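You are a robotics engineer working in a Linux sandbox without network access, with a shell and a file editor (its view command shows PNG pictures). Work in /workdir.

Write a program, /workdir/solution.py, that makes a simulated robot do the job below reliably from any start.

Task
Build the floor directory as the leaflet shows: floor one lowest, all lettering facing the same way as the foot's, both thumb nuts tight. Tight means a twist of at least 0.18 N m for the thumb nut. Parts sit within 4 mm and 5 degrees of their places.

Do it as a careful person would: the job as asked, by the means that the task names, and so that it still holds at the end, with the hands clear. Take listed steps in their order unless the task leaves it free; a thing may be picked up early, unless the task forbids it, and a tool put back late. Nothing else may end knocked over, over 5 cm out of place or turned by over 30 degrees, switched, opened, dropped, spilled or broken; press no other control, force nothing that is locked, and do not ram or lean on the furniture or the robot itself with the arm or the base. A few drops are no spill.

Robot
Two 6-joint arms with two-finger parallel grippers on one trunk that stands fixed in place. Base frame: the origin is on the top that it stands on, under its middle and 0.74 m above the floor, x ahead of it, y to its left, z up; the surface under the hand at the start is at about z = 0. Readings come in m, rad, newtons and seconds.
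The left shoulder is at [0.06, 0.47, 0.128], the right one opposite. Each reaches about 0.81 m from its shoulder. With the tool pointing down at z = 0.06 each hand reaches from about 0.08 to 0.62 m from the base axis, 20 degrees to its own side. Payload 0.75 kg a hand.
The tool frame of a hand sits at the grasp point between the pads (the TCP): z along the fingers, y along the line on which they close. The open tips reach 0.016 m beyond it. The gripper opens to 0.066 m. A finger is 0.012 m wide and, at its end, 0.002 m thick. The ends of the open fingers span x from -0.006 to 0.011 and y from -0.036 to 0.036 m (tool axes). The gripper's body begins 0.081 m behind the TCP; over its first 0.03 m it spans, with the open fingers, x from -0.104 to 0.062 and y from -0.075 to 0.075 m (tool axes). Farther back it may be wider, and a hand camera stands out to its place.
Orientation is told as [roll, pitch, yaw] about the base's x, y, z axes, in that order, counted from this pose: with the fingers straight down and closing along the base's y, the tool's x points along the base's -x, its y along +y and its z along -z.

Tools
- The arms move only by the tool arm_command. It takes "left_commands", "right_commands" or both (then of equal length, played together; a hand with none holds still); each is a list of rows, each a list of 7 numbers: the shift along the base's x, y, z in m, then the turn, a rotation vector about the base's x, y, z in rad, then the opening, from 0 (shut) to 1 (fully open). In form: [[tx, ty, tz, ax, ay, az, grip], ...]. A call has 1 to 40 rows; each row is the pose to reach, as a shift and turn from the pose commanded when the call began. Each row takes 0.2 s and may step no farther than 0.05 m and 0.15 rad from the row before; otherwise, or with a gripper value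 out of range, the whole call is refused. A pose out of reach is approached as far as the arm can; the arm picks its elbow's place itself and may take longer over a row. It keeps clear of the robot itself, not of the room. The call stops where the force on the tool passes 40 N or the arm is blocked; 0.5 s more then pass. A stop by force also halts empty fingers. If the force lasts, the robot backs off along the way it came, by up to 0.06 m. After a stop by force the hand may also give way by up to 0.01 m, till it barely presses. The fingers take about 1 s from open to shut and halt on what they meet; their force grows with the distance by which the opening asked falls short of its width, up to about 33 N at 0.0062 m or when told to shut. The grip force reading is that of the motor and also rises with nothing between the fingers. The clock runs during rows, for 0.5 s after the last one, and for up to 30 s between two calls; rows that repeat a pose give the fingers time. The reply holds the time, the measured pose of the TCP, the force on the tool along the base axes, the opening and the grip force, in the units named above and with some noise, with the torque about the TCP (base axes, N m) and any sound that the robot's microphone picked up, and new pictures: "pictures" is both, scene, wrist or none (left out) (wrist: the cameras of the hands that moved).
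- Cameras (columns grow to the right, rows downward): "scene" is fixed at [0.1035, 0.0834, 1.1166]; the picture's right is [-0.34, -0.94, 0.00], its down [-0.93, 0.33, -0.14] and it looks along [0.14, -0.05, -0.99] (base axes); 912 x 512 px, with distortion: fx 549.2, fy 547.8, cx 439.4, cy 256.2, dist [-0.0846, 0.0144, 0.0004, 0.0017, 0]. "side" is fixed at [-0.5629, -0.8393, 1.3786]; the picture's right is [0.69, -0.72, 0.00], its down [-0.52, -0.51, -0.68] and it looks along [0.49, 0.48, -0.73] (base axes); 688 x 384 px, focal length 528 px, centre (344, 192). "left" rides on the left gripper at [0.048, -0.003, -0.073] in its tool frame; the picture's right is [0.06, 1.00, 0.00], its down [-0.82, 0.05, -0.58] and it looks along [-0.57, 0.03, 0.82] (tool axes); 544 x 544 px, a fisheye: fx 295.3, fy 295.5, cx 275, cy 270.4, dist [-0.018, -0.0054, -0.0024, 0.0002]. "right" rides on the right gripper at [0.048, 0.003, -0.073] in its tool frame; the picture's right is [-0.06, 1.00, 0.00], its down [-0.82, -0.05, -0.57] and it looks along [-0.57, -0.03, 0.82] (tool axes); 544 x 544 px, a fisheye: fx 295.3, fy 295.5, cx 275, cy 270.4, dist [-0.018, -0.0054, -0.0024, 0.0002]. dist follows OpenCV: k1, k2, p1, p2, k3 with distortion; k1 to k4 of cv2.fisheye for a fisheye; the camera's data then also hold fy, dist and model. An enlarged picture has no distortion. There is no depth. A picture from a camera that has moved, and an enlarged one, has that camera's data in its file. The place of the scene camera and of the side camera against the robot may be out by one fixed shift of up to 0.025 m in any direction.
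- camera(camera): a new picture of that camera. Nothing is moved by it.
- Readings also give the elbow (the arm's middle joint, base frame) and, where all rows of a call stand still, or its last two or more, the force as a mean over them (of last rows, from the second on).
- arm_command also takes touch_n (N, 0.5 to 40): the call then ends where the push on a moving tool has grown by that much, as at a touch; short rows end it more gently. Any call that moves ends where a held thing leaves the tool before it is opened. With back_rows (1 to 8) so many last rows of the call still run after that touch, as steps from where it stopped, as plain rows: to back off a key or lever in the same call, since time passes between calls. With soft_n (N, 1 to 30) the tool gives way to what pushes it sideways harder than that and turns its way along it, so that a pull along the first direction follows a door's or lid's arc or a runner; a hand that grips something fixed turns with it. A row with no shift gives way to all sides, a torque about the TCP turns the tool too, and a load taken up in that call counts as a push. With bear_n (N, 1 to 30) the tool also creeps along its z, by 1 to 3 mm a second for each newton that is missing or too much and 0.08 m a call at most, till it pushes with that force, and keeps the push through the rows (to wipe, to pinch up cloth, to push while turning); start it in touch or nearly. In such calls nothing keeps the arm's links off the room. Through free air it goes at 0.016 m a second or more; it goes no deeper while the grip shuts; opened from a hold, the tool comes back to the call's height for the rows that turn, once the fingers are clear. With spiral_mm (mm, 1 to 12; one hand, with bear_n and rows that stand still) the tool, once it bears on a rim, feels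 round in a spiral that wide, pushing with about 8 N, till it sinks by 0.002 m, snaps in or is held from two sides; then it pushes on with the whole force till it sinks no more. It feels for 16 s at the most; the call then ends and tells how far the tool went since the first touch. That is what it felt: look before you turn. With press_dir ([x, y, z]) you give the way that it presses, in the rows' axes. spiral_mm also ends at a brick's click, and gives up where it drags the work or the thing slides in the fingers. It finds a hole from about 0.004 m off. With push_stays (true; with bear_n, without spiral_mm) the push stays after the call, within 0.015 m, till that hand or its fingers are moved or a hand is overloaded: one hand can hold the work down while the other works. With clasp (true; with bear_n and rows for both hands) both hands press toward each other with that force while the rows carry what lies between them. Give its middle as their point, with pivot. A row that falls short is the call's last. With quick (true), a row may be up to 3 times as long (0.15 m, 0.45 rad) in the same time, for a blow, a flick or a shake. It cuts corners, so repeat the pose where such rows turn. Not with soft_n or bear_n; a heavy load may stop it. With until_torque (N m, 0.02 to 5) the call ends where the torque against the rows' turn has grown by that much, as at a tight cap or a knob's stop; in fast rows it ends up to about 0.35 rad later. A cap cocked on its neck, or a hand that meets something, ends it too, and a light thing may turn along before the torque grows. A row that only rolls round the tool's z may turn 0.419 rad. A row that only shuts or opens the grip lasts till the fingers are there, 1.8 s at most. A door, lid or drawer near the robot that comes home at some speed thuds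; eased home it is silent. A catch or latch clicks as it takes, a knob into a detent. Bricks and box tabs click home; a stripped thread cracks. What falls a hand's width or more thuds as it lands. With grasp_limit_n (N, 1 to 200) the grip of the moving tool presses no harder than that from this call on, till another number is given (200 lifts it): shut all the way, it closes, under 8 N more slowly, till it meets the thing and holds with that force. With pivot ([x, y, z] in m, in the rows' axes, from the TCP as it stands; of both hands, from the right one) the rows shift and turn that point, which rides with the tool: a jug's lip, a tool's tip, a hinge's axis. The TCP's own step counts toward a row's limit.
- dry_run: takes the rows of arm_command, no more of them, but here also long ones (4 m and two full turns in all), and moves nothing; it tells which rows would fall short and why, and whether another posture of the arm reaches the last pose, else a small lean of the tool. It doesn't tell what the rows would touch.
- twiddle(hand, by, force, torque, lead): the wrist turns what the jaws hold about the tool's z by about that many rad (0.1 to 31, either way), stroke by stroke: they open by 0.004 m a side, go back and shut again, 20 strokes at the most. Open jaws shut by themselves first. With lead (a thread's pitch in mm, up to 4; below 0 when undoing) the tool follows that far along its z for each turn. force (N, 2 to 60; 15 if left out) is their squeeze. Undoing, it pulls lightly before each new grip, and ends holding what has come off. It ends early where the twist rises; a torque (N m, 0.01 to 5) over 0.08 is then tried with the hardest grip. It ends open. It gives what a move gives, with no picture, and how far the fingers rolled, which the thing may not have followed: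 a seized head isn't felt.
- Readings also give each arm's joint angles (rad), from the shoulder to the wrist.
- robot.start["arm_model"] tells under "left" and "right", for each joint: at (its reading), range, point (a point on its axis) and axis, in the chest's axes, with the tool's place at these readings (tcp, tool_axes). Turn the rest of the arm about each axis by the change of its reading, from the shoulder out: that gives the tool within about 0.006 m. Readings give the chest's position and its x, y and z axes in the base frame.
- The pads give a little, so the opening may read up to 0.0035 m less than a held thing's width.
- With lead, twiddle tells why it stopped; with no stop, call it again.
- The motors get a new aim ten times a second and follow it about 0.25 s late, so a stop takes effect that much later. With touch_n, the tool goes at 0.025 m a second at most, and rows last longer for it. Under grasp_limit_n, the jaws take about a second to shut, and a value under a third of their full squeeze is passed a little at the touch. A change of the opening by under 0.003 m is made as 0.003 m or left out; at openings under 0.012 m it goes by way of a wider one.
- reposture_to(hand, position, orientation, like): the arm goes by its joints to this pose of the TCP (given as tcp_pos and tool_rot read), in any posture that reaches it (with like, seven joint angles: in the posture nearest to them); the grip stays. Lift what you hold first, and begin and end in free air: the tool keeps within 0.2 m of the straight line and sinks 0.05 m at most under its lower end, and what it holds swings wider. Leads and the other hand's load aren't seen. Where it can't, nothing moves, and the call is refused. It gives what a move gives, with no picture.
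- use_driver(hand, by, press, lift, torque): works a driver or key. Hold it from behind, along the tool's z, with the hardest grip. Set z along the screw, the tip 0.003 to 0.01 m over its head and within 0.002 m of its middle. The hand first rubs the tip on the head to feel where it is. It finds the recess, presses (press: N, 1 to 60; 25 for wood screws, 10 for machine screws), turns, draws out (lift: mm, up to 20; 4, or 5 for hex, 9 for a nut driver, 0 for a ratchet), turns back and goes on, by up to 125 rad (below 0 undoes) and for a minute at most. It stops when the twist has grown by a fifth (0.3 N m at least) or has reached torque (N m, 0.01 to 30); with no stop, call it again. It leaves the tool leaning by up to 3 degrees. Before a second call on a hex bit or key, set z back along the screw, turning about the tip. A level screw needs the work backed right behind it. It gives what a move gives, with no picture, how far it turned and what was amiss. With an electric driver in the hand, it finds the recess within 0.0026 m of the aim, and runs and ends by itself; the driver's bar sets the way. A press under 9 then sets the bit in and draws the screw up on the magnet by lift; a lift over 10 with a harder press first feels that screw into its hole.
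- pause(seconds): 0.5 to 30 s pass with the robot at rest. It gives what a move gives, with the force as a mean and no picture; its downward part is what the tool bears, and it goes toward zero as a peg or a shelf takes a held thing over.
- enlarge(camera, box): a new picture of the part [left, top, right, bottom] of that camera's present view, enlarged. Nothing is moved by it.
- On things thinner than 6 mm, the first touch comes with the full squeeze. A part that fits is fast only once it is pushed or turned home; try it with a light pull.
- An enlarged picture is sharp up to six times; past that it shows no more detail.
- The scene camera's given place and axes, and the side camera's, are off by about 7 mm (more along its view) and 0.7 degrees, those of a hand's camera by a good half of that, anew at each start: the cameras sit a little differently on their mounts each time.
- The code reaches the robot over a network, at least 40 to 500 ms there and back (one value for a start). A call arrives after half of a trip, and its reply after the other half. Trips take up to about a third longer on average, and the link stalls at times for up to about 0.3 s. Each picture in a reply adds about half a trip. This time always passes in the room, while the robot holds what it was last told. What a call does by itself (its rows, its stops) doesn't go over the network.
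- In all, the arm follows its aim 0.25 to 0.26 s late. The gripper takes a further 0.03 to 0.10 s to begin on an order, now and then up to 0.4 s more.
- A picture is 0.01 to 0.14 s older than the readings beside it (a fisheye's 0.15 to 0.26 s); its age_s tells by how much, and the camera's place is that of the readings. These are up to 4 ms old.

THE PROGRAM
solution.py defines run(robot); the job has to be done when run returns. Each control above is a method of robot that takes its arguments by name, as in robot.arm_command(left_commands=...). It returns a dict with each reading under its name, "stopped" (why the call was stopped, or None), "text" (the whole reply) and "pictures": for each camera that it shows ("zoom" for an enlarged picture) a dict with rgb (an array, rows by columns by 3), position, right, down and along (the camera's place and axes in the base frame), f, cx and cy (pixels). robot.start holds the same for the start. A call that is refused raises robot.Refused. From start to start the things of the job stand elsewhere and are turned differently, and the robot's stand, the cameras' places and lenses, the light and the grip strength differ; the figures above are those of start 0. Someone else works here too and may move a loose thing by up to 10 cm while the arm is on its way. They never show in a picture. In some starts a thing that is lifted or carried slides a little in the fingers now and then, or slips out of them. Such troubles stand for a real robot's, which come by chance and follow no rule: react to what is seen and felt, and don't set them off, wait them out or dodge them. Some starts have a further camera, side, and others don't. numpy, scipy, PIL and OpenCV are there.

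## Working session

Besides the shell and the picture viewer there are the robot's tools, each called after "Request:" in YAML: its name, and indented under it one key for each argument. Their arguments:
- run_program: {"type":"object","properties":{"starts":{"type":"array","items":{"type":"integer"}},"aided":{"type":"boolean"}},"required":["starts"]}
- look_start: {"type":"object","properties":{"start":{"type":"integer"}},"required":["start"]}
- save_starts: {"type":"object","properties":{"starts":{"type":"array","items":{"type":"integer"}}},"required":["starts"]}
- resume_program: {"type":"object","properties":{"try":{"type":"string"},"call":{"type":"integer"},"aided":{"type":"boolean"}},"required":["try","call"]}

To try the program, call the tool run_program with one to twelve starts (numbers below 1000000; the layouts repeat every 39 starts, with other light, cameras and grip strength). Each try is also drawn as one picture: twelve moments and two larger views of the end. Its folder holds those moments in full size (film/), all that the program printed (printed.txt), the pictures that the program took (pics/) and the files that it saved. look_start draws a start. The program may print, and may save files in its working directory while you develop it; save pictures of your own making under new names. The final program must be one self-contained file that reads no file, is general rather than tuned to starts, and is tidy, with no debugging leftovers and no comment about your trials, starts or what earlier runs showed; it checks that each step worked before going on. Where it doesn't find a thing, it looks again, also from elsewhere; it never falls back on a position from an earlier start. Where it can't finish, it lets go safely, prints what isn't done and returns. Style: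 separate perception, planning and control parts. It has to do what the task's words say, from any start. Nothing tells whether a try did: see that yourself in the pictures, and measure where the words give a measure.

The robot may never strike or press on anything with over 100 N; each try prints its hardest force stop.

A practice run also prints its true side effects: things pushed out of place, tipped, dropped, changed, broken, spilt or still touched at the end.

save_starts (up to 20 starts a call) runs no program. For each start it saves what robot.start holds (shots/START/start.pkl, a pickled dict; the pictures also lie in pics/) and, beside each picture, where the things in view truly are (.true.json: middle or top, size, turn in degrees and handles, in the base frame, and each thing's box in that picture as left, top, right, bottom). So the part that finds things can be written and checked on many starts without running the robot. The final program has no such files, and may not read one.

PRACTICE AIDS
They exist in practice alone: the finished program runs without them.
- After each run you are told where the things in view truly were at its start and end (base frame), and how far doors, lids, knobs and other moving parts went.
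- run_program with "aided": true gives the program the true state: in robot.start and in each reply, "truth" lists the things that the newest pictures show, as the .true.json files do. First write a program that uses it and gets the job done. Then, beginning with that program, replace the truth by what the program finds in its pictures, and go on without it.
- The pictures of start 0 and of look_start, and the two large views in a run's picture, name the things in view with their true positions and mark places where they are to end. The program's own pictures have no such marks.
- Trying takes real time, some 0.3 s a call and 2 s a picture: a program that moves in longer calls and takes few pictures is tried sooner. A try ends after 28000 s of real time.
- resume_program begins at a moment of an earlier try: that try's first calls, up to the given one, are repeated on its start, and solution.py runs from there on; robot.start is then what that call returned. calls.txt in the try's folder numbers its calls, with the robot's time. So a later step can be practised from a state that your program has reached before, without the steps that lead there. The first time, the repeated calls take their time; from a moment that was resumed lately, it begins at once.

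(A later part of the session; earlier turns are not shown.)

```bash
cd /workdir && cat src/c_fit.py src/d_parts.py
```

```text
# ======================================================================================================
# Perception: pictures and the fitting of edges
# ======================================================================================================

class View:
    """One picture with its lens. Points are given in the camera's frame: right, down, along."""

    def __init__(self, picture):
        self.rgb = np.asarray(picture["rgb"])
        self.size = np.array(self.rgb.shape[1::-1])
        self.focal = np.array([picture["f"], picture.get("fy", picture["f"])])
        self.centre = np.array([picture["cx"], picture["cy"]])
        self.dist = picture.get("dist")
        self.fisheye = picture.get("model") == "fisheye"
        u, _, v = np.linalg.svd(np.array([picture[k] for k in ("right", "down", "along")]).T)
        self.given = frame(u @ v, picture["position"])
        self.tone = cv2.GaussianBlur(np.sqrt(self.rgb.astype(np.float32) / 255 + 0.01), (0, 0), 0.7)

    def project(self, points):
        x, y, z = points[..., 0], points[..., 1], points[..., 2]
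        if self.fisheye:
            radius = np.hypot(x, y) + 1e-12
            angle = np.arctan2(radius, z)
            a2, k = angle * angle, self.dist
            scale = angle * (1 + a2 * (k[0] + a2 * (k[1] + a2 * (k[2] + a2 * k[3])))) / radius
            x, y = x * scale, y * scale
        else:
            z = np.maximum(z, 1e-4)
            x, y = x / z, y / z
            if self.dist is not None:
                k1, k2, p1, p2, k3 = self.dist
                r2 = np.minimum(x * x + y * y, 2.0)
                scale = 1 + r2 * (k1 + r2 * (k2 + r2 * k3))
                x, y = (x * scale + 2 * p1 * x * y + p2 * (r2 + 2 * x * x),
                        y * scale + p1 * (r2 + 2 * y * y) + 2 * p2 * x * y)
        return np.stack([x, y], -1) * self.focal + self.centre - 0.5

    def shows(self, points, margin=3):
        pixels = self.project(points)
        inside = ((pixels > margin) & (pixels < self.size - 1 - margin)).all(-1) & (points[..., 2] > 0.005)
        if self.fisheye:
            inside &= np.linalg.norm(pixels - self.centre, axis=-1) < 1.01 * self.focal[0]
        return inside

    def sample(self, image, pixels):
        pixels = pixels.astype(np.float32)
        grid = pixels.reshape(len(pixels), -1, 2)
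        values = cv2.remap(image, grid[..., 0], grid[..., 1], cv2.INTER_LINEAR, borderMode=cv2.BORDER_REPLICATE)
        return values.reshape(pixels.shape[:-1] + image.shape[2:])

    def edges_across(self, pixels, normals, reach, count=6):
        """The clearest edges on a search line through each pixel: their offsets and strengths (0 to 1)."""
        steps = np.arange(-reach - 2, reach + 3)
        tangents = normals[:, ::-1] * (1, -1)
        line = pixels[:, None] + steps[None, :, None] * normals[:, None]
        strips = np.array([self.sample(self.tone, line + t * tangents[:, None]) for t in (-3, -1.5, 0, 1.5, 3)])
        profile = strips.mean(0)
        slope = np.linalg.norm(profile[:, 2:] - profile[:, :-2], axis=-1)
        skew = np.linalg.norm(strips[-1] - strips[0], axis=-1)[:, 2:-2] / 3
        before, here, after = slope[:, :-2], slope[:, 1:-1], slope[:, 2:]
        clear = np.maximum(here - 1.5 * skew - 0.006, 0) * ((here > before) & (here >= after))
        fine = 0.5 * (before - after) / np.minimum(before - 2 * here + after, -1e-9)
        best = np.argsort(-clear, axis=1)[:, :count]
        offsets = np.take_along_axis(steps[2:-2] + np.clip(fine, -0.5, 0.5), best, 1)
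        strength = np.take_along_axis(clear, best, 1)
        top = strength[:, :1] + 1e-9
        return offsets, strength / (strength + 0.012) * (0.6 + 0.4 * strength / top)


class Shape:
    """A rigid thing in its own frame: edges to look for, convex solids that hide what is behind them,
    and blocks (pose and half sizes) that the arms keep clear of."""

    def __init__(self):
        self.lines, self.rods, self.solids, self.blocks = [], [], [], []

    def line(self, *corners, step=0.000499):
        for a, b in zip(corners, corners[1:]):
            a, b = np.array(a, float), np.array(b, float)
            count = max(2, int(norm(b - a) / step))
            along = (np.arange(count)[:, None] + 0.5) / count
            self.lines.append((a + along * (b - a), np.tile(unit(b - a), (count, 1))))
        return self

    def outline(self, corners, z):
        return self.line(*[(x, y, z) for x, y in list(corners) + [corners[0]]])

    def rectangle(self, x0, x1, y0, y1, z):
        return self.outline([(x0, y0), (x1, y0), (x1, y1), (x0, y1)], z)

    def ring(self, x, y, z, radius):
        angle = np.linspace(0, 2 * np.pi, 120, endpoint=False)
        cos, sin = np.cos(angle), np.sin(angle)
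        self.lines.append((np.c_[x + radius * cos, y + radius * sin, z + 0 * cos], np.c_[-sin, cos, 0 * cos]))
        return self

    def solid(self, x0, x1, y0, y1, z0, z1):
        self.solids.append((np.vstack([np.eye(3), -np.eye(3)]), np.array([x1, y1, z1, -x0, -y0, -z0])))
        return self

    def block(self, x0, x1, y0, y1, z0, z1, pose=np.eye(4)):
        low, high = np.array([x0, y0, z0]), np.array([x1, y1, z1])
        self.blocks.append((pose @ shift(*(low + high) / 2), (high - low) / 2))
        return self

    def box(self, x0, x1, y0, y1, z0, z1, bottom=True):
        self.rectangle(x0, x1, y0, y1, z1)
        if bottom:
            self.rectangle(x0, x1, y0, y1, z0)
        for x, y in itertools.product((x0, x1), (y0, y1)):
            self.line((x, y, z0), (x, y, z1))
        return self.solid(x0, x1, y0, y1, z0, z1)

    def rod(self, radius, z0, z1):
        """An upright cylinder round the z axis; the lines of its outline depend on the viewpoint."""
        self.rods.append((np.eye(4), radius, z0, z1))
        angle = np.arange(16) * np.pi / 8
        sides = np.vstack([np.c_[np.cos(angle), np.sin(angle), 0 * angle], EZ, -EZ])
        self.solids.append((sides, np.r_[np.full(16, 0.98 * radius), z1, -z0]))
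        return self

    def add(self, other, pose):
        rotation, origin = pose[:3, :3], pose[:3, 3]
        self.lines += [(apply(pose, points), directions @ rotation.T) for points, directions in other.lines]
        self.rods += [(pose @ rod[0], *rod[1:]) for rod in other.rods]
        self.solids += [(normals @ rotation.T, limits + normals @ rotation.T @ origin) for normals, limits in other.solids]
        return self

    def edges_from(self, eye):
        """Points on the edges, their directions and the number of their line, for an eye in this frame."""
        lines = list(self.lines)
        for pose, radius, z0, z1 in self.rods:
            x, y, _ = apply(inverse(pose), eye)
            if np.hypot(x, y) > 1.2 * radius:
                for angle in np.arctan2(y, x) + np.array([-1, 1]) * np.arccos(radius / np.hypot(x, y)):
                    ends = [(radius * np.cos(angle), radius * np.sin(angle), z) for z in (z0, z1)]
                    lines += Shape().line(*apply(pose, ends)).lines
        numbers = np.concatenate([np.full(len(points), k) for k, (points, _) in enumerate(lines)])
        return np.vstack([p for p, _ in lines]), np.vstack([d for _, d in lines]), numbers

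    def hides(self, eye, points, grow=-0.00005):
        """Which of the points lie behind or inside this shape, seen from the eye (all in this frame)."""
        hidden = np.zeros(len(points), bool)
        rays = points - eye
        for normals, limits in self.solids:
            room = limits + grow - normals @ eye
            rate = rays @ normals.T
            at = room / np.where(np.abs(rate) < 1e-12, 1e-12, rate)
            enter = np.where(rate < -1e-12, at, 0).max(1)
            leave = np.where(rate >= -1e-12, at, 1).min(1)
            hidden |= np.maximum(enter, 0) < np.minimum(leave, 1)
        return hidden


class Fit:
    """Lays a shape's edges on a picture's edges. The shape is expected at the pose guess (camera frame),
    give or take a small move with the covariance doubt; hidden(points) tells what lies behind other things.
    Results: pose, x and cov (the move, in units of the doubt), count (edge points in view), match (the
    share of them that was found) and score."""

    NOISE = 2.0

    def __init__(self, view, shape, guess, doubt, hidden=None, starts=30, spacing=5):
        self.view, self.shape, self.guess, self.hidden, self.spacing = view, shape, guess, hidden, spacing
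        self.root, self.x, self.cov = np.linalg.cholesky(doubt), np.zeros(6), np.eye(6)
        for reach, tries in ((None, starts), (9, min(starts, 8)), (4, 1)):
            if not self._measure(reach):
                self.count, self.match, self.score = 0, 0.0, 0.0
                break
            self._settle(tries)
        self.pose = self.place(self.x)

    def place(self, x):
        return self.guess @ small_move(self.root @ x)

    def visible(self):
        """Evenly spaced points on the edges that should be seen, with their pixels and normals."""
        pose = self.place(self.x)
        eye = inverse(pose)[:3, 3]
        points, directions, numbers = self.shape.edges_from(eye)
        seen = apply(pose, points)
        keep = self.view.shows(seen)
        points, directions, numbers, seen = points[keep], directions[keep], numbers[keep], seen[keep]
        pixels = self.view.project(seen)
        if len(points):
            step = np.r_[0, np.linalg.norm(np.diff(pixels, axis=0), axis=1) * (np.diff(numbers) == 0)]
            keep = np.diff(np.floor(np.cumsum(step) / self.spacing), prepend=0) > 0
            keep[keep] = ~self.shape.hides(eye, points[keep])
            if self.hidden and keep.any():
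                keep[keep] = ~self.hidden(seen[keep])
            points, directions, pixels = points[keep], directions[keep], pixels[keep]
        along = self.view.project(apply(pose, points + 1e-4 * directions)) - pixels
        along /= np.linalg.norm(along, axis=1, keepdims=True) + 1e-12
        return points, pixels, along[:, ::-1] * (1, -1)

    def _measure(self, reach):
        """Linearise the edges' motion about x and collect the picture's edges near them."""
        points, pixels, normals = self.visible()
        self.count = len(points)
        if self.count < 6:
            return False
        moved = np.array([self.view.project(apply(self.place(self.x + 0.01 * e), points)) for e in np.eye(6)])
        self.slope = ((moved - pixels) * normals).sum(-1).T / 0.01
        self.reach = reach or int(np.clip(3 * np.percentile(np.linalg.norm(self.slope, axis=1), 80), 6, 80))
        self.offset, self.strength = self.view.edges_across(pixels, normals, self.reach)
        return True

    def _support(self, moves, blur):
        """For trial moves of x: each point's best edge, as its support (0 to 1) and its offset."""
        gap = self.offset[None] - (moves @ self.slope.T)[..., None]
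        support = self.strength[None] * np.exp(-0.5 * np.minimum((gap / blur) ** 2, 60))
        best = support.argmax(-1)
        return support.max(-1), self.offset[np.arange(self.count)[None], best]

    def _settle(self, tries):
        """Climb from several starts, with ever less blur, and keep the best summit."""
        moves = np.zeros((1, 6))
        if tries > 1:
            typical = np.sqrt((self.slope ** 2).sum(1).mean())
            pool = np.random.default_rng(0).normal(size=(16 * tries, 6)) * min(1.2, self.reach / (2.5 * typical))
            every = slice(None, None, 1 + self.count // 200)
            gap = self.offset[None, every] - (pool @ self.slope[every].T)[..., None]
            rough = (self.strength[None, every] / (1 + (gap / (self.reach / 8)) ** 2)).max(-1).sum(1)
            moves = np.vstack([moves, pool[np.argsort(-rough)[:tries]]])
        for stage, blur in enumerate(np.geomspace(max(self.reach / 5, 1.5), 1.0, 12 if tries > 1 else 6)):
            support, target = self._support(moves, blur)
            if stage in (4, 8) and len(moves) > 4:
                keep = np.argsort(-support.sum(1))[:max(4, len(moves) // 3)]
                moves, support, target = moves[keep], support[keep], target[keep]
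            trust = support / max(self.NOISE, blur) ** 2
            normal = (self.slope.T[None] * trust[:, None]) @ self.slope + np.eye(6)
            moves = np.linalg.solve(normal, ((trust * target) @ self.slope - self.x)[..., None])[..., 0]
        support, _ = self._support(moves, 1.2)
        scores = support.sum(1) - ((self.x + moves) ** 2).sum(1)
        best = int(scores.argmax())
        self.x, self.cov, self.score = self.x + moves[best], np.linalg.inv(normal[best]), float(scores[best])
        self.match = float((support[best] > 0.2).mean())


# ======================================================================================================
# Perception: the shapes of the parts and of the hand
# ======================================================================================================
# Each part's frame lies under its middle, x along its length, z up; lettering faces its -y.
# A post's x points out of its groove.

SOCKET_X, SOCKET_HALF, SOCKET_FLOOR, FOOT_TOP = 0.108, 0.0104, 0.008, 0.036
POST_LENGTH, STUD_TIP, POST_HALF, GROOVE_HALF = 0.211, 0.2334, 0.010, 0.0037
HOLDER_X, HOLDER_FLOOR, HOLDER_TOP = 0.035, 0.006, 0.030
SLAT_HALF, SLAT_HEIGHT, THICKNESS = 0.104, 0.026, 0.006
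PLATE_HALF, PLATE_HEIGHT = 0.075, 0.045
RAIL_THICKNESS, RAIL_HEIGHT = 0.010, 0.020
NUT_RADIUS, NUT_HEIGHT, THREAD_PITCH = 0.0133, 0.018, 0.001
RACK_FLOOR, RACK_SLOTS = 0.006, np.arange(8) * 0.03 - 0.105
POST_TOP = SOCKET_FLOOR + POST_LENGTH
FLOOR_COLOURS = ("red", "orange", "yellow", "green", "blue", "purple", "grey")


def foot_shape():
    shape = Shape().box(-0.14, 0.14, -0.0547, 0.0547, 0, SOCKET_FLOOR)
    shape.box(-0.13, 0.13, -0.02, 0.02, SOCKET_FLOOR, FOOT_TOP)
    for x in (-SOCKET_X, SOCKET_X):
        shape.rectangle(x - SOCKET_HALF, x + SOCKET_HALF, -SOCKET_HALF, SOCKET_HALF, FOOT_TOP)
    return shape.block(-0.14, 0.14, -0.055, 0.055, 0, SOCKET_FLOOR).block(-0.13, 0.13, -0.02, 0.02, 0, FOOT_TOP)


def post_shape():
    h, groove, back = POST_HALF, GROOVE_HALF, POST_HALF - 0.007
    corners = [(-h, -h), (h, -h), (h, -groove), (back, -groove), (back, groove), (h, groove), (h, h), (-h, h)]
    shape = Shape().outline(corners, POST_LENGTH).outline(corners, 0)
    for x, y in corners:
        shape.line((x, y, 0), (x, y, POST_LENGTH))
    shape.solid(-h, back, -h, h, 0, POST_LENGTH)
    shape.solid(-h, h, groove, h, 0, POST_LENGTH).solid(-h, h, -h, -groove, 0, POST_LENGTH)
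    shape.block(-h, h, -h, h, 0, POST_LENGTH).block(-0.003, 0.003, -0.003, 0.003, POST_LENGTH, STUD_TIP)
    return shape.rod(0.003, POST_LENGTH, STUD_TIP - 0.001).ring(0, 0, STUD_TIP, 0.002)


def board_shape(half, height):
    shape = Shape().box(-half + 0.0002, half - 0.0002, -0.00285, 0.00285, 0.0001, height - 0.0001)
    return shape.block(-half, half, -THICKNESS / 2, THICKNESS / 2, 0, height)


def rail_shape():
    shape = Shape().box(-0.126, 0.126, -0.0129, 0.0129, 0, RAIL_THICKNESS)
    shape.box(-0.0798, 0.0798, -0.0076, 0.0076, RAIL_THICKNESS, RAIL_HEIGHT)
    shape.rectangle(-0.0762, 0.0762, -0.004, 0.004, RAIL_HEIGHT).block(-0.126, 0.126, -0.013, 0.013, 0, RAIL_HEIGHT)
    return shape.ring(-SOCKET_X, 0, RAIL_THICKNESS, 0.004).ring(SOCKET_X, 0, RAIL_THICKNESS, 0.004)


def nut_shape():
    shape = Shape().rod(NUT_RADIUS, 0.006, NUT_HEIGHT).rod(0.0073, 0, 0.006)
    shape.ring(0, 0, NUT_HEIGHT, NUT_RADIUS).ring(0, 0, 0.006, NUT_RADIUS)
    shape.block(-0.0125, 0.0125, -0.0125, 0.0125, 0, NUT_HEIGHT)
    return shape.ring(0, 0, 0, 0.0073).ring(0, 0, NUT_HEIGHT, 0.0031)


def rack_shape():
    shape = Shape().box(-0.085, 0.085, -0.125, 0.125, 0, RACK_FLOOR)
    walls = np.r_[-0.125, np.c_[RACK_SLOTS - 0.004, RACK_SLOTS + 0.004].ravel(), 0.125].reshape(-1, 2)
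    for x, (y0, y1) in itertools.product((-0.062, 0.062), walls):
        shape.box(x - 0.007, x + 0.007, y0, y1, RACK_FLOOR, 0.014, bottom=False)
    return shape.block(-0.085, 0.085, -0.125, 0.125, 0, 0.014)


def leaflet_shape():
    """A tent card."""
    half, depth, height = 0.21, 0.0965, 0.265
    shape = Shape().line((-half, -depth, 0), (half, -depth, 0), (half, 0, height), (-half, 0, height), (-half, -depth, 0))
    shape.solids.append(hull([(x, y, z) for x in (-half, half) for y, z in ((-depth, 0), (0, height), (depth, 0))]))
    for side in (-1, 1):
        slope = frame(rot_x(side * np.arctan2(depth, height)), (0, side * depth, 0))
        shape.block(-half, half, -0.002, 0.002, 0, np.hypot(depth, height), slope)
    return shape


def hull(points):
    planes = np.unique(ConvexHull(points).equations.round(7), axis=0)
    return planes[:, :3], -planes[:, 3]


FOOT, POST, RAIL, NUT = foot_shape(), post_shape(), rail_shape(), nut_shape()
SLAT, PLATE = board_shape(SLAT_HALF, SLAT_HEIGHT), board_shape(PLATE_HALF, PLATE_HEIGHT)
RACK, LEAFLET = rack_shape(), leaflet_shape()
HOLDER = Shape().box(-0.07, 0.07, -0.035, 0.035, 0, HOLDER_TOP).block(-0.07, 0.07, -0.035, 0.035, 0, HOLDER_TOP)

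OPENING = 0.066
TIP = np.array([0.0038, 0.0, 0.0158])


@functools.lru_cache(maxsize=64)
def finger_shape(gap):
    """Both fingers in the tool's frame, at this opening."""
    shape = Shape()
    for side in (-1, 1):
        def at(x, z, out=0.0):
            return x * MM, side * (gap / 2 + (out - 0.44 + 0.1015 * (16.65 - z)) * MM), z * MM

        shape.line(at(18.4, -34.4), at(8.8, 15.8), at(-1.1, 15.8), at(-23.7, -46.4))
        shape.line(at(10.0, -39.4), at(2.5, -1.7), at(-15.9, -52.4))
        shape.line(at(8.8, 15.8, 1.2), at(17.2, -27.4, 16.7))
        shape.solids.append(hull([at(8.8, 15.8), at(-1.1, 15.8), at(8.8, 15.8, 1.4), at(-1.1, 15.8, 1.4),
                                  at(19, -37), at(-26, -52), at(19, -37, 20), at(-26, -52, 20)]))
        shape.solids.append(hull([at(x, z, out) for out in (0, 21) for x, z in
                                  ((19, -37), (25, -45), (26, -55), (18, -60), (18, -80), (-18, -80), (-26, -54))]))
    return shape.solid(-0.02, 0.02, -0.075, 0.075, -0.11, -0.0765)


# Balls (x, y, z, radius) that enclose the hand, in the tool's frame; a finger's y counts from its inner face.
FINGER_BALLS = MM * np.array([(4, 1, 11, 5.5), (3.5, 3, 2, 8), (2, 7, -12, 12), (0, 11, -30, 17), (-2, 15, -52, 23)])
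HAND_BALLS = MM * np.array(
    [(0, y, -94, 23) for y in (-55, -28, 0, 28, 55)] + [(0, 0, -125, 34), (0, 0, -160, 34), (0, 0, -200, 42)]
    + [(-50, 0, -115, 26), (-88, -8, -113, 28), (-88, 8, -113, 28), (48, 0, -80, 17), (40, 0, -100, 22)])
FINGERS = 2 * len(FINGER_BALLS)


def hand_balls(gap):
    finger = FINGER_BALLS + (0, gap / 2, 0, 0)
    return np.vstack([finger, finger * (1, -1, 1, 1), HAND_BALLS])


def moved_balls(pose, balls):
    return np.c_[apply(pose, balls[:, :3]), balls[:, 3]]


def link_balls(points):
    """Balls round the forearm (six) and the upper arm (five), from the points on the joints' axes."""
    shoulder, elbow, wrist = points[1:4]
    fore, upper = np.linspace(0.87, 0.12, 6)[:, None], np.linspace(1, 0, 5)[:, None]
    return np.c_[np.vstack([elbow + fore * (wrist - elbow), shoulder + upper * (elbow - shoulder)]),
                 MM * np.array([36, 30, 34, 36, 44, 52, 58, 56, 48, 48, 66])]


def balls_hide(balls, eye, points):
    rays, towards = points - eye, balls[:, :3] - eye
    share = np.clip(towards @ rays.T / (rays ** 2).sum(1), 0, 1)
    return (np.linalg.norm(towards[:, None] - share[..., None] * rays, axis=-1) < balls[:, 3:]).any(0)
```

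```bash
cd /workdir && cat src/e_search.py src/f_belief.py
```

```text
# ======================================================================================================
# Perception: searching the table
# ======================================================================================================

class TopView:
    """A picture redrawn as seen from straight above, in which shapes that rest on the table are sought."""

    CELL, CORNER, SIZE = 0.0025, np.array([-0.08, -0.64]), (340, 512)

    def __init__(self, view, camera):
        self.view, self.back, self.eye = view, inverse(camera), camera[:3, 3]
        self.grid = self.CORNER + self.CELL * np.stack(np.indices(self.SIZE), -1)
        self.levels = {}
        self.logs = cv2.GaussianBlur(np.log(view.rgb.astype(np.float32) + 8), (0, 0), 0.7)
        colours, shown = self.redrawn(self.logs, 0.0)
        middle = shown & (np.abs(self.grid - (0.3, 0)) < (0.25, 0.42)).all(-1)
        self.table = np.median(colours[middle], 0) if middle.any() else np.zeros(3)

    def redrawn(self, image, height):
        points = apply(self.back, np.dstack([self.grid, np.full(self.SIZE, height)]))
        return self.view.sample(image, self.view.project(points)), self.view.shows(points)

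    def edges(self, height):
        """Edge strength (0 to 1) times cosine and sine of twice, and of four times, the edge's direction."""
        level = round(height / 0.004)
        if level not in self.levels:
            image, shown = self.redrawn(self.logs, level * 0.004)
            across_y, across_x = cv2.Sobel(image, -1, 1, 0) / 8, cv2.Sobel(image, -1, 0, 1) / 8
            parts = [(across_y ** 2 - across_x ** 2).sum(-1), -2 * (across_x * across_y).sum(-1)]
            twice = (cv2.GaussianBlur(parts[0], (0, 0), 0.9) + 1j * cv2.GaussianBlur(parts[1], (0, 0), 0.9)) * shown
            size = np.abs(twice) + 1e-12
            strength = np.sqrt(size) / (np.sqrt(size) + 0.03)
            maps = [strength * (twice / size) ** n for n in (1, 2)]
            self.levels[level] = np.array([part for m in maps for part in (m.real, m.imag)], np.float32)
        return self.levels[level]

    def colours(self, points):
        """Lightness and warmth against the table's, at points of the base frame."""
        logs = self.view.sample(self.logs, self.view.project(apply(self.back, points))) - self.table
        return np.stack([logs.mean(-1), logs[..., 0] - logs[..., 2]], -1)

    def candidates(self, shape, rest, yaws, allowed, count):
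        """The likeliest poses of a shape that rests on the table as rest says, where allowed(grid) holds."""
        eye = apply(inverse(rest), (0, 0, 5.0))
        points, directions, _ = shape.edges_from(eye)
        keep = ~shape.hides(eye, points)
        points, directions = apply(rest, points[keep]), directions[keep] @ rest[:3, :3].T
        level = np.abs(directions[:, 2]) < 0.1
        every = slice(None, None, max(1, level.sum() // 70))
        points, directions = points[level][every], directions[level][every]
        best, best_yaw = np.full(self.SIZE, -1.0, np.float32), np.zeros(self.SIZE)
        for yaw in yaws:
            total = np.zeros(self.SIZE, np.float32)
            for point, direction in zip(points @ rot_z(yaw).T, directions):
                angle = np.arctan2(direction[1], direction[0]) + yaw
                weights = np.float32([np.cos(2 * angle), np.sin(2 * angle), np.cos(4 * angle) / 2, np.sin(4 * angle) / 2])
                fits = np.tensordot(weights, self.edges(point[2]), 1)
                total += np.roll(fits, -np.round(point[:2] / self.CELL).astype(int), (0, 1))
            better = total > best
            best[better], best_yaw[better] = total[better], yaw
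        best[~allowed(self.grid)] = -1
        poses = []
        while len(poses) < count and best.max() > 0:
            cell = np.unravel_index(best.argmax(), self.SIZE)
            poses.append(flat_pose(*self.grid[cell], best_yaw[cell]) @ rest)
            best[np.linalg.norm(self.grid - self.grid[cell], axis=-1) < 0.012] = -1
        return poses


# ======================================================================================================
# Perception: what is believed about arms, cameras and things
# ======================================================================================================

class Belief:
    """One covariance over the errors of all poses; every fitted picture corrects all that it bears on."""

    def __init__(self):
        self.cov, self.members = np.zeros((0, 0)), []

    def enrol(self, member):
        self.members.append(member)
        self.cov = np.pad(self.cov, (0, 6))
        return slice(len(self.cov) - 6, len(self.cov))

    def fade(self, slot, keep, doubt):
        """Keep a share of what is known about six errors and fill up with fresh doubt."""
        self.cov[slot] *= keep
        self.cov[:, slot] *= keep
        self.cov[slot, slot] += (1 - keep ** 2) * np.diag(doubt ** 2)

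    def relation(self, body, other):
        """How the errors move a body against another one, as a small move in the body's frame."""
        return adjoint(inverse(body.pose)) @ (body.slope() - other.slope())

    def learn(self, fit, slope, noise):
        back = np.linalg.inv(fit.root)
        slope, noise, sharpness = back @ slope, back @ noise @ back.T, np.linalg.inv(fit.cov)
        news = sharpness - np.eye(6)
        gain = self.cov @ slope.T @ np.linalg.inv(np.eye(6) + news @ (slope @ self.cov @ slope.T + noise))
        change = gain @ sharpness @ fit.x
        self.cov = self.cov - gain @ news @ slope @ self.cov
        self.cov = (self.cov + self.cov.T) / 2
        for number, member in enumerate(self.members):
            member.absorb(change[6 * number:6 * number + 6])


class Limb:
    """An arm's joints: the motors' readings and their constant offsets."""

    def __init__(self, belief, hand):
        self.belief, self.hand, self.parent = belief, hand, None
        self.slot, self.read, self.offset, self.gap = belief.enrol(self), None, np.zeros(6), OPENING
        belief.fade(self.slot, 0, np.array([0.8, 0.9, 0.9, 2.3, 1.8, 1.8]) * DEG)

    @property
    def joints(self):
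        return self.read + self.offset

    @property
    def pose(self):
        return tool_at(self.hand, self.joints)

    def slope(self):
        _, points, axes = arm_chain(self.hand, self.joints)
        slope = np.zeros((6, len(self.belief.cov)))
        slope[:, self.slot] = np.hstack([np.cross(points, axes), axes]).T
        return slope

    def absorb(self, change):
        self.offset = self.offset + change


class Body:
    """A thing, a camera or a tool. It sits on a parent, or on the table if that is None."""

    def __init__(self, belief, name, shape, parent, local, doubt):
        self.belief, self.name, self.shape, self.slot = belief, name, shape, belief.enrol(self)
        self.attach(parent, local, doubt)

    def attach(self, parent, local, doubt, pivot=np.eye(4)):
        """The doubt is about small moves of the frame pivot, which is given in the body's frame."""
        self.parent, self.local, self.pivot = parent, local, pivot
        self.belief.fade(self.slot, 0, doubt)

    def loosen(self, doubt):
        self.belief.cov[self.slot, self.slot] += np.diag(doubt ** 2)

    @property
    def pose(self):
        return self.parent.pose @ self.local if self.parent else self.local

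    def rides_on(self, other):
        return self is other or isinstance(self.parent, Body) and self.parent.rides_on(other)

    def slope(self):
        slope = self.parent.slope() if self.parent else np.zeros((6, len(self.belief.cov)))
        slope[:, self.slot] += adjoint(self.pose @ self.pivot)
        return slope

    def absorb(self, change):
        self.local = self.local @ self.pivot @ small_move(change) @ inverse(self.pivot)


class World:
    """The believed state of the workplace."""

    SWAY = spread(0.7, 0.15)

    def __init__(self, start):
        self.belief, self.things = Belief(), []
        self.limbs = {hand: Limb(self.belief, hand) for hand in HANDS}
        self.tools, self.cameras = {}, {}
        for hand, limb in self.limbs.items():
            self.tools[hand] = Body(self.belief, hand + " tool", None, limb, np.eye(4), self.SWAY)
        for name, picture in start["pictures"].items():
            if name in HANDS:
                place = self.tools[name], camera_mount(name), spread((2.5, 2.5, 5), 0.3)
            else:
                place = None, View(picture).given, spread((13, 13, 16), 0.5)
            self.cameras[name] = Body(self.belief, name, None, *place)
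        self.note(start)

    def note(self, reply):
        for hand, limb in self.limbs.items():
            if hand + "_tcp_pos" in reply:
                motors = np.delete(reply[hand + "_joint angles"], 2) * JOINT_SIGN[hand]
                self.note_tool(hand, read_pose(reply, hand), motors)
                limb.gap = reply[hand + "_finger_gap"]

    def note_tool(self, hand, pose, near):
        """A new reading of a tool's pose. What is known of its sway fades as the arm moves."""
        limb, tool = self.limbs[hand], self.tools[hand]
        read = joints_for(hand, pose, near)
        read = near if read is None or np.abs(read - near).max() > 0.2 else read
        keep = 0.0 if limb.read is None else 0.98 * np.exp(-norm(read - limb.read))
        limb.read, tool.local = read, between(np.eye(4), tool.local, keep)
        self.belief.fade(tool.slot, keep, self.SWAY)

    def add(self, name, shape, parent, local, doubt):
        self.things.append(Body(self.belief, name, shape, parent, local, doubt))
        return self.things[-1]

    def load(self, hand):
        return next((thing for thing in self.things if thing.parent is self.tools[hand]), None)

    def loaded_shape(self, body):
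        """A body's shape together with all that sits on it."""
        shape, back = Shape(), inverse(body.pose)
        for thing in self.things:
            if thing.rides_on(body):
                shape.add(thing.shape, back @ thing.pose)
        return shape

    def arm_balls(self, hand, joints=None, gap=None):
        limb = self.limbs[hand]
        tool, points, _ = arm_chain(hand, limb.joints if joints is None else joints)
        return np.vstack([moved_balls(tool, hand_balls(limb.gap if gap is None else gap)), link_balls(points)])

    def screen(self, camera, skip):
        """A test of which points, in a camera's frame, lie behind the arms or behind things not in skip."""
        pose = self.cameras[camera].pose
        shapes = [(thing.shape, thing.pose, -0.0002) for thing in self.things if thing not in skip]
        shapes += [(finger_shape(round(self.limbs[h].gap, 3)), self.tools[h].pose, 0.0008) for h in HANDS]
        balls = np.vstack([self.arm_balls(h)[FINGERS + len(HAND_BALLS) * (h == camera):] for h in HANDS])
        shapes = [(shape, inverse(where) @ pose, grow) for shape, where, grow in shapes]

        def hidden(points):
            behind = balls_hide(balls, pose[:3, 3], apply(pose, points))
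            for shape, back, grow in shapes:
                behind |= shape.hides(back[:3, 3], apply(back, points), grow)
            return behind

        return hidden


def read_pose(reply, hand):
    roll, pitch, yaw = reply[hand + "_tool_rot"]
    return frame(rot_z(yaw) @ rot_y(pitch) @ rot_x(roll) @ DOWN, reply[hand + "_tcp_pos"])


class Eyes:
    """Takes pictures and corrects the world's belief by them."""

    def __init__(self, robot, world):
        self.robot, self.world, self.belief = robot, world, world.belief
        self.whole = {name: View(picture) for name, picture in robot.start["pictures"].items()}

    def picture(self, camera, points=None):
        """A new picture; enlarged round the given points, where that pays."""
        box = None if points is None else self._box(camera, points)
        if box is None:
            view = View(self.robot.camera(camera=camera)["pictures"][camera])
        else:
            view = View(self.robot.enlarge(camera=camera, box=box)["pictures"]["zoom"])
        view.camera = camera
        if camera in HANDS:
            self.world.note_tool(camera, view.given @ inverse(camera_mount(camera)), self.world.limbs[camera].read)
        return view

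    def _box(self, camera, points):
        whole = self.whole[camera]
        pixels = whole.project(apply(inverse(self.world.cameras[camera].pose), points))
        pixels = np.clip(pixels, 0, whole.size)
        share = max(((np.ptp(pixels, axis=0) + 30) / whole.size).max(), 0.2)
        if share > 0.6:
            return None
        half = share * whole.size / 2
        middle = np.clip((pixels.min(0) + pixels.max(0)) / 2, half, whole.size - half)
        return [int(side) for side in np.r_[middle - half, middle + half]]

    def shown(self, camera, points, skip=()):
        """Which points of the base frame a camera should see."""
        seen = apply(inverse(self.world.cameras[camera].pose), points)
        return self.whole[camera].shows(seen, 10) & ~self.world.screen(camera, skip)(seen)

    def noise(self, seen):
        """Covariance of what a fit gets wrong however well it matches, for a pose in the camera's frame."""
        ray = np.r_[inverse(seen)[:3, 3], 0, 0, 0]
        return np.diag(spread(0.15, 0.08) ** 2) + 0.002 ** 2 * np.outer(ray, ray)

    def fit(self, view, body, loaded=False, doubt=None, guess=np.eye(4)):
        """Fit a body, alone or with what sits on it, without learning from it."""
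        camera = self.world.cameras[view.camera]
        seen = inverse(camera.pose) @ body.pose @ guess
        slope = self.belief.relation(body, camera)
        doubt = 1.5 * slope @ self.belief.cov @ slope.T + 4 * self.noise(seen) if doubt is None else np.diag(doubt ** 2)
        skip = [thing for thing in self.world.things if thing is body or loaded and thing.rides_on(body)]
        shape = self.world.loaded_shape(body) if loaded else body.shape
        return Fit(view, shape, seen, doubt, self.world.screen(view.camera, skip))

    def sight(self, view, body, loaded=False, doubt=None, least=0.5):
        """Fit a body and learn from it. True if it was found, False if not, None if too little is in view."""
        fit = self.fit(view, body, loaded, doubt)
        if fit.count < 14:
            return None
        if fit.match < least:
            return False
        self.learn(view, body, fit)
        return True

    def learn(self, view, body, fit):
        noise = self.noise(fit.pose) + np.diag((0.03 * fit.root @ fit.x) ** 2)
        self.belief.learn(fit, self.belief.relation(body, self.world.cameras[view.camera]), noise)

    def sight_fingers(self, view):
        """Finds where a hand's camera sits against its own fingers."""
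        tool, camera = self.world.tools[view.camera], self.world.cameras[view.camera]
        slope, seen = self.belief.relation(tool, camera), inverse(camera.local)
        doubt = 1.5 * slope @ self.belief.cov @ slope.T + self.noise(seen)
        fit = Fit(view, finger_shape(round(self.world.limbs[view.camera].gap, 4)), seen, doubt, spacing=4)
        if fit.match > 0.7:
            self.learn(view, tool, fit)
        return fit.match > 0.7
```

```bash
cd /workdir && cat src/h_room.py src/k_control.py && cat exp/e5.py && cat dev/fv.py dev/r1.py dev/r3.py
```

```text
# ======================================================================================================
# Planning: room for the arms
# ======================================================================================================

class Trouble(Exception):
    """A step did not work out."""


POSTURE_LOW = np.array([-2.6, -1.6, 0.42, -2.9, 0.22, -2.95])
POSTURE_HIGH = np.array([2.6, 1.1, 2.95, 2.9, 2.1, 2.95])
FIXTURES = [(shift(0, 0, 0.6), np.array([0.045, 0.045, 0.6])), (shift(0.8, 0, 0.5), np.array([0.05, 1, 0.5])),
            (shift(-0.3, 0, 0.5), np.array([0.05, 1, 0.5])), (shift(0, 0.9, 0.5), np.array([1, 0.05, 0.5])),
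            (shift(0, -0.9, 0.5), np.array([1, 0.05, 0.5]))]
PLINTHS = [(shift(0.03, 0.47 * side, 0.04), np.array([0.1, 0.075, 0.04])) for side in (-1, 1)]


def other_hand(hand):
    return HANDS[hand == "left"]


def posture(hand, tool):
    """Joint angles for a pose of the tool, away from the limits and singularities; else None."""
    q = joints_for(hand, tool)
    return q if q is not None and (q > POSTURE_LOW).all() and (q < POSTURE_HIGH).all() else None


def strain(q):
    """How near a posture is to full stretch, a straight wrist or a joint's limit."""
    limits = np.minimum(q - POSTURE_LOW, POSTURE_HIGH - q).min()
    return (0.45 / (q[2] - 0.197)) ** 4 + (0.35 / q[4]) ** 2 + 0.05 / (limits + 0.05) + 0.1 * q[3] ** 2


def bulk_balls(shape):
    """Balls that enclose a long thing, in its own frame."""
    balls = []
    for pose, half in shape.blocks:
        axis = int(half.argmax())
        radius = norm(np.delete(half, axis))
        for along in np.linspace(-1, 1, 1 + int(1.6 * half[axis] / radius)) * max(half[axis] - radius / 2, 0):
            balls.append(np.r_[apply(pose, along * np.eye(3)[axis]), radius])
    return np.array(balls)


def ball_gap(these, those):
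    return (np.linalg.norm(these[:, None, :3] - those[:, :3], axis=-1) - these[:, 3:] - those[:, 3]).min()


class Room:
    """What one arm has to keep clear of. The fingers may come near the things in touching, and the table,
    unless touching is None; the things in without are left out; so is the other arm if alone."""

    def __init__(self, world, hand, gap=None, touching=None, without=(), alone=False):
        self.hand, other, load = hand, other_hand(hand), world.load(hand)
        self.balls = hand_balls(world.limbs[hand].gap if gap is None else gap)
        self.touching = touching is not None
        if load and not self.touching:
            self.balls = np.vstack([self.balls, moved_balls(load.local, bulk_balls(load.shape))])
        things = [t for t in world.things if t is not load and t not in without and not (alone and t is world.load(other))]
        blocks = [(t.pose @ pose, half, t in (touching or ())) for t in things for pose, half in t.shape.blocks]
        blocks += [(pose, half, False) for pose, half in FIXTURES + PLINTHS]
        backs = np.array([inverse(pose) for pose, _, _ in blocks])
        self.turns, self.shifts = backs[:, :3, :3].reshape(-1, 3).T, backs[:, :3, 3].ravel()
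        self.halves = np.array([half for _, half, _ in blocks]).ravel()
        self.excused = np.zeros((len(self.balls) + 9, len(blocks)))
        self.excused[:FINGERS] = [near for _, _, near in blocks]
        self.excused[-3:, -len(PLINTHS):] = 1
        self.others = None if alone else world.arm_balls(other)

    def clearance(self, q):
        tool, points, _ = arm_chain(self.hand, q)
        links, hand = link_balls(points), moved_balls(tool, self.balls)
        balls = np.vstack([hand, links[:9]])
        outside = np.maximum(np.abs(balls[:, :3] @ self.turns + self.shifts) - self.halves, 0)
        apart = np.sqrt((outside ** 2).reshape(len(balls), -1, 3).sum(-1)) - balls[:, 3:] + self.excused
        low = balls[FINGERS * self.touching:]
        least = min(apart.min(), (low[:, 2] - low[:, 3]).min(), ball_gap(hand, links[7:]))
        return least if self.others is None else min(least, ball_gap(balls, self.others))

    def cost(self, tools, least):
        """The hardship of holding the tool at all these poses; infinite if one is out of reach or too tight."""
        postures = [posture(self.hand, tool) for tool in tools]
        if any(q is None for q in postures) or np.abs(np.diff(postures, axis=0)).max(initial=0) > 1.5:
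            return np.inf
        tightest = np.inf
        for q in postures:
            tightest = min(tightest, self.clearance(q))
            if tightest < least:
                return np.inf
        return max(strain(q) for q in postures) + (0.012 / (tightest + 0.002)) ** 2


class Route:
    """A way through joint space that keeps a margin, which shrinks near ends that lie in tight places."""

    MARGIN, LEVERS = 0.03, np.array([0.55, 0.55, 0.45, 0.3, 0.3, 0.15])

    def __init__(self, room, start, goal):
        self.room, self.start, self.goal = room, start, goal
        self.ends = [(q, room.clearance(q) - 0.004) for q in (start, goal)]

    def length(self, a, b):
        return np.linalg.norm((b - a) * self.LEVERS, axis=-1)

    def slack(self, q):
        return self.room.clearance(q) - min(self.MARGIN, *(near + 0.12 * self.length(q, end) for end, near in self.ends))

    def advance(self, a, b):
        """How far, as a share, the straight way from a to b is free."""
        length, done, safe = self.length(a, b) + 1e-9, 0.0, 0.0
        while True:
            slack = self.slack(a + (b - a) * min(done, 1))
            if slack < 0:
                return safe
            if done >= 1:
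                return 1.0
            safe, done = done, done + max(0.7 * slack, 0.008) / length

    def find(self):
        if self.advance(self.start, self.goal) == 1:
            return [self.start, self.goal]
        random = np.random.default_rng(0)
        trees = [([self.start], [None]), ([self.goal], [None])]
        for attempt in range(1200):
            width = np.array([0.4, 0.4, 0.4, 0.25, 0.25, 0.3]) * (0.6 + attempt / 400)
            target = self.start + (self.goal - self.start) * random.uniform() + width * random.normal(size=6)
            target = np.clip(target - (0, 0.2, 0, 0, 0, 0), POSTURE_LOW, POSTURE_HIGH)
            for nodes, parents in trees[::(-1) ** attempt]:
                nearest = int(self.length(np.array(nodes), target).argmin())
                share = self.advance(nodes[nearest], target)
                if share == 0:
                    break
                target = nodes[nearest] + share * (target - nodes[nearest])
                nodes.append(target)
                parents.append(nearest)
            if self.length(trees[0][0][-1], trees[1][0][-1]) < 1e-9:
                return self.shortened(self.branch(*trees[0])[::-1] + self.branch(*trees[1])[1:], random)
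        return None

    @staticmethod
    def branch(nodes, parents):
        numbers = [len(nodes) - 1]
        while parents[numbers[-1]] is not None:
            numbers.append(parents[numbers[-1]])
        return [nodes[number] for number in numbers]

    def shortened(self, path, random):
        for _ in range(40):
            if len(path) < 3:
                break
            i, j = sorted(random.choice(len(path) - 1, 2, replace=False))
            a, b = (path[k] + (path[k + 1] - path[k]) * random.uniform() for k in (i, j))
            if self.advance(a, b) == 1:
                path = path[:i + 1] + [a, b] + path[j + 1:]
        return path


def viewing_pose(hand, point, bearing, elevation, distance):
    """The tool's pose from which its camera sees a point above the fingertips."""
    rotation = rot_z(bearing) @ rot_y(elevation + 18 * DEG - np.pi / 2) @ DOWN
    ray = np.array([np.cos(elevation) * np.cos(bearing), np.cos(elevation) * np.sin(bearing), -np.sin(elevation)])
    return frame(rotation, point - distance * ray - rotation @ camera_mount(hand)[:3, 3])


def parking_pose(hand):
    return frame(DOWN, (0.34, 0.56 if hand == "left" else -0.56, 0.32))


# ======================================================================================================
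# Control
# ======================================================================================================

class Stopped(Trouble):
    """The robot ended a move early."""


class Arm:
    """Moves one arm along true joint angles. The commands lead each joint by its sag and its friction,
    which depend on the side toward which it last moved and are learnt from where it comes to rest."""

    PLAY = np.array([2, 4, 4, 2, 3, 3]) * 0.001

    def __init__(self, robot, world, hand):
        self.robot, self.world, self.hand = robot, world, hand
        self.limb, self.tool = world.limbs[hand], world.tools[hand]
        self.aim, self.aim_known, self.opening = read_pose(robot.start, hand), False, OPENING
        self.side, self.bias, self.reply = np.zeros(6), np.zeros((2, 6)), robot.start

    def call(self, control, **arguments):
        self.reply = getattr(self.robot, control)(**arguments)
        self.world.note(self.reply)
        if self.reply["stopped"] or control == "twiddle":
            self.aim, self.aim_known = read_pose(self.reply, self.hand), False
        return self.reply

    def regain_aim(self):
        """In free air: make the commanded pose known again."""
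        if not self.aim_known:
            aim = tool_at(self.hand, self.limb.read + self.lead(self.limb.joints))
            angles = Rotation.from_matrix(aim[:3, :3] @ DOWN).as_euler("xyz")
            try:
                self.aim, self.aim_known, before = aim, True, self.aim
                self.call("reposture_to", hand=self.hand, position=aim[:3, 3].tolist(), orientation=angles.tolist())
            except self.robot.Refused:
                self.aim, self.aim_known = before, False

    def lead(self, q):
        tool, points, _ = arm_chain(self.hand, q)
        lever = norm((tool[:3, 3] - 0.1 * tool[:3, 2] - points[1])[:2])
        back = np.array([-3, -10 - 60 * lever, -15, -2.5, -4, -4]) * 0.001 + self.bias[0]
        forth = np.array([3, 0, -1, 2.5, 4, 4]) * 0.001 + self.bias[1]
        return back + (forth - back) * (self.side + 1) / 2

    def paced(self, path, pace):
        """The path's joint angles row by row, slower at both ends."""
        dense = np.vstack([path[:1]] + [np.linspace(a, b, 2 + int(norm(b - a) / 0.05))[1:] for a, b in zip(path, path[1:])])
        tools = [tool_at(self.hand, q) for q in dense]
        steps = np.array([difference(b, a) for a, b in zip(tools, tools[1:])])
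        rows = np.maximum(np.linalg.norm(steps[:, :3], axis=1) / 0.04, np.linalg.norm(steps[:, 3:], axis=1) / 0.13)
        clock = np.r_[0, np.cumsum(rows / pace + 1e-9)]
        ticks = np.cumsum(np.r_[0.5, np.ones(max(int(np.ceil(clock[-1] - 1)), 0)), 0.5])
        return np.array([np.interp(ticks * clock[-1] / ticks[-1], clock, joint) for joint in dense.T]).T

    def follow(self, path, pace=1.0, free=True, rest=2):
        """Move from the present joint angles along these. Only moves in free air teach the leads."""
        aims, last = [], self.limb.joints
        for q in self.paced([last] + list(path), pace):
            self.side, last = np.clip(self.side + (q - last) / self.PLAY, -1, 1), q
            aims.append(tool_at(self.hand, q - self.limb.offset + self.lead(q)))
        self.send(aims + aims[-1:] * rest)
        if free and rest:
            error = np.clip(last - self.limb.joints, -0.012, 0.012)
            self.bias = np.clip(self.bias + 0.6 * error * np.maximum(np.outer((-1, 1), self.side), 0), -0.03, 0.03)

    def send(self, aims):
        rows = [self.aim]
        for aim in aims:
            last, step = rows[-1], difference(aim, rows[-1])
            count = 1 + int(max(norm(step[:3]) / 0.049, norm(step[3:]) / 0.147))
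            rows += [displaced(last, step * k / count) for k in range(1, count + 1)]
        first = 1
        while first < len(rows):
            moves = [difference(aim, self.aim) for aim in rows[first:first + 40]]
            count = next((k for k, move in enumerate(moves) if norm(move[3:]) > 2.9), len(moves))
            first, self.aim = first + count, rows[first + count - 1]
            commands = [move.tolist() + [self.opening / OPENING] for move in moves[:count]]
            if self.call("arm_command", **{self.hand + "_commands": commands})["stopped"]:
                raise Stopped(self.reply["stopped"])

    def joints_at(self, tool):
        q = joints_for(self.hand, tool @ inverse(self.tool.local), self.limb.joints)
        if q is None or (q - self.limb.offset < JOINT_LOW).any() or (q - self.limb.offset > JOINT_HIGH).any():
            raise Trouble(f"out of the {self.hand} arm's reach")
        return q

    def line(self, *tools, pace=0.5, free=True, rest=2):
        """Move the tool in straight lines through these true poses."""
        path = []
        for a, b in zip((self.tool.pose,) + tools, tools):
            count = 1 + int(norm(difference(b, a) * (1, 1, 1, 0.2, 0.2, 0.2)) / 0.01)
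            path += [self.joints_at(between(a, b, k / count)) for k in range(1, count + 1)]
        self.follow(path, pace, free, rest)

    def miss(self, tool, points):
        """How far points that ride with the tool lie from where they would at this pose of it."""
        return apply(self.tool.pose, points) - apply(tool, points)

    def settle(self, tool, points, across=0.001, height=0.002, tries=4):
        """Move to a pose until points that ride with the tool are there, in plan and in height."""
        for _ in range(tries):
            self.line(tool)
            miss = self.miss(tool, points)
            if np.linalg.norm(miss[:, :2], axis=1).max() < across and np.abs(miss[:, 2]).max() < height:
                return True
        return False

    def grip(self, opening):
        self.opening = float(np.clip(opening, 0, OPENING))
        self.send([self.aim])


import pickle,time
class Rec:
    def __init__(s,r): s.r=r; s.start=r.start; s.Refused=r.Refused; s.log=[]
    def __getattr__(s,n):
        def f(**k):
            r=getattr(s.r,n)(**k); s.log.append((n,k,r)); return r
        return f
def run(robot):
    robot=Rec(robot); world=World(robot.start); eyes=Eyes(robot,world); arms={h:Arm(robot,world,h) for h in HANDS}
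    np.set_printoptions(precision=1,suppress=True,linewidth=200); t0=time.time()
    for h,a in arms.items():
        a.regain_aim(); up=a.limb.joints+(0,-.25,0,0,.25,0)
        a.follow([up,posture(h,parking_pose(h))]); print(h,difference(parking_pose(h),a.tool.pose)*1e3)
    eyes.picture('scene'); eyes.picture('side')
    for h,a in arms.items():
        print(eyes.sight_fingers(eyes.picture(h)), difference(world.cameras[h].local,camera_mount(h))*1e3)
        a.grip(0.02); a.send([a.aim]*2); print(a.limb.gap,eyes.sight_fingers(eyes.picture(h)), difference(world.cameras[h].local,camera_mount(h))*1e3); a.grip(1)
    for h,a in arms.items():
        s=1 if h=='left' else -1
        for P,b,e,d in (((0.30,0.25*s,0),-s*0.5,1.2,0.40),((0.31,0.05*s,0),-s*0.9,1.1,0.42)):
            T=viewing_pose(h,np.array(P),b,e,d); q=posture(h,T); a.follow([q]); print(h,T[:3,3]*1e3,difference(T,a.tool.pose)*1e3); eyes.picture(h)
        if h=='left':
            eyes.picture('right')
        for k in range(3):
            T=raised(T,-0.012) if k else raised(T,0.03); a.line(T); print(' line',difference(T,a.tool.pose)*1e3)
        for k in range(3): a.line(T); print(' again',difference(T,a.tool.pose)*1e3)
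        a.follow([posture(h,parking_pose(h))])
    print(time.time()-t0)
    pickle.dump(dict(start=robot.start,log=robot.log),open('data.pkl','wb'))
import sys,glob,pickle,os
sys.path[:0]=['/workdir','/workdir/dev']
from mont import mont
def load(run,k=0): return pickle.load(open(sorted(glob.glob(f'/workdir/runs/{run:03d}_*'))[k]+'/data.pkl','rb'))
for f in sorted(glob.glob('/workdir/src/*.py')): exec(compile(open(f).read(),f,'exec'))
np.set_printoptions(precision=4,suppress=True,linewidth=170)
def draw(view,tracks,x,scale=1,gamma=0.8,color=(0,255,0),im=None):
    if im is None:
        im=(255*(view.rgb[...,::-1]/255)**gamma).astype(np.uint8); im=cv2.resize(im,None,fx=scale,fy=scale,interpolation=cv2.INTER_CUBIC)
    for t in tracks:
        if t.view is view:
            _,px,n,_=t.visible(x)
            for u in (px+.5)*scale-.5: cv2.circle(im,(int(u[0]*16),int(u[1]*16)),12,color,-1,cv2.LINE_AA,4)
    return im
def edge_report(t,x,minn=5):
    pts,px,n,num=t.visible(x); off,st=t.view.edges_across(px,n,5); k=(st*np.exp(-.5*(off/3)**2)).argmax(1); o=off[np.arange(len(k)),k]; s=st[np.arange(len(k)),k]
    T=t.place(x); out=[]
    for j in np.unique(num):
        m=(num==j)&(s>.2)
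        if m.sum()>=minn:
            g=np.array([((t.view.project(apply(T,pts[m]+1e-3*e))-px[m])*n[m]).sum(1) for e in np.eye(3)])
            gm=g.mean(1); out.append((j,pts[m].mean(0),np.median(o[m]),gm,m.sum()))
    return out
from fv import *
def shot(s): return pickle.load(open(f'shots/{s}/start.pkl','rb'))
def top(view,z=0,res=.002):
    X,Y=np.meshgrid(np.arange(.8,-.05,-res),np.arange(.6,-.6,-res),indexing='ij'); P=apply(inverse(view.given),np.dstack([X,Y,0*X+z]))
    return view.sample(view.rgb,view.project(P))*view.shows(P)[...,None].astype(np.uint8)
if __name__=='__main__':
    S=[int(a) for a in sys.argv[1:]]
    mont([top(View(shot(s)['pictures']['scene']))[...,::-1].copy() for s in S],3,0.8,S,'v/a.png')
    import json
    print([ (x['name'],x['centre'],x['size'],x['yaw']) for s in range(39) for f in glob.glob(f'shots/{s}/pics/*true.json') for x in (lambda j:j if isinstance(j,list) else j.get('things',[]))(json.load(open(f))) if x['name'] not in ('grooved post','top rail','floor slat','welcome plate','thumb nut','post holder','slat holder','sign foot')][:20])
from r1 import *
import time
L=pickle.load(open('layouts.pkl','rb'))
def loaded_rack():
    S=Shape(); S.lines=list(RACK.lines[:8]); S.solids=RACK.solids[:1]
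    for y in RACK_SLOTS[1:-1]: S.box(-.104,.104,y-.003,y+.003,.006,.032,False)
    return S
LR=loaded_rack()
for s in range(0,39,2):
    v=View(shot(s)['pictures']['scene']); tv=TopView(v,v.given); out=f'{s} '; t=time.time()
    for name,S,yaws in (('sign foot',FOOT,np.arange(0,180,3)),('slat holder',LR,np.arange(0,180,3)),('post holder',HOLDER,np.arange(0,180,5)),('top rail',RAIL,np.arange(0,180,3)),('thumb nut',NUT,[0]),('leaflet',LEAFLET,np.arange(-130,-50,2))):
        C=tv.candidates(S,np.eye(4),np.array(yaws)*DEG,lambda g:np.ones(g.shape[:2],bool),30)
        for x in L[s]:
            if x['name']==name:
                k=[i for i,c in enumerate(C) if norm(c[:2,3]-x['centre'][:2])<.03 and (S is NUT or abs(np.sin(yaw_of(c)-x['yaw']*DEG))<.15)]
                out+=f'{name[:6]}:{k[0] if k else "-"} '
    print(out,round(time.time()-t,1))
```

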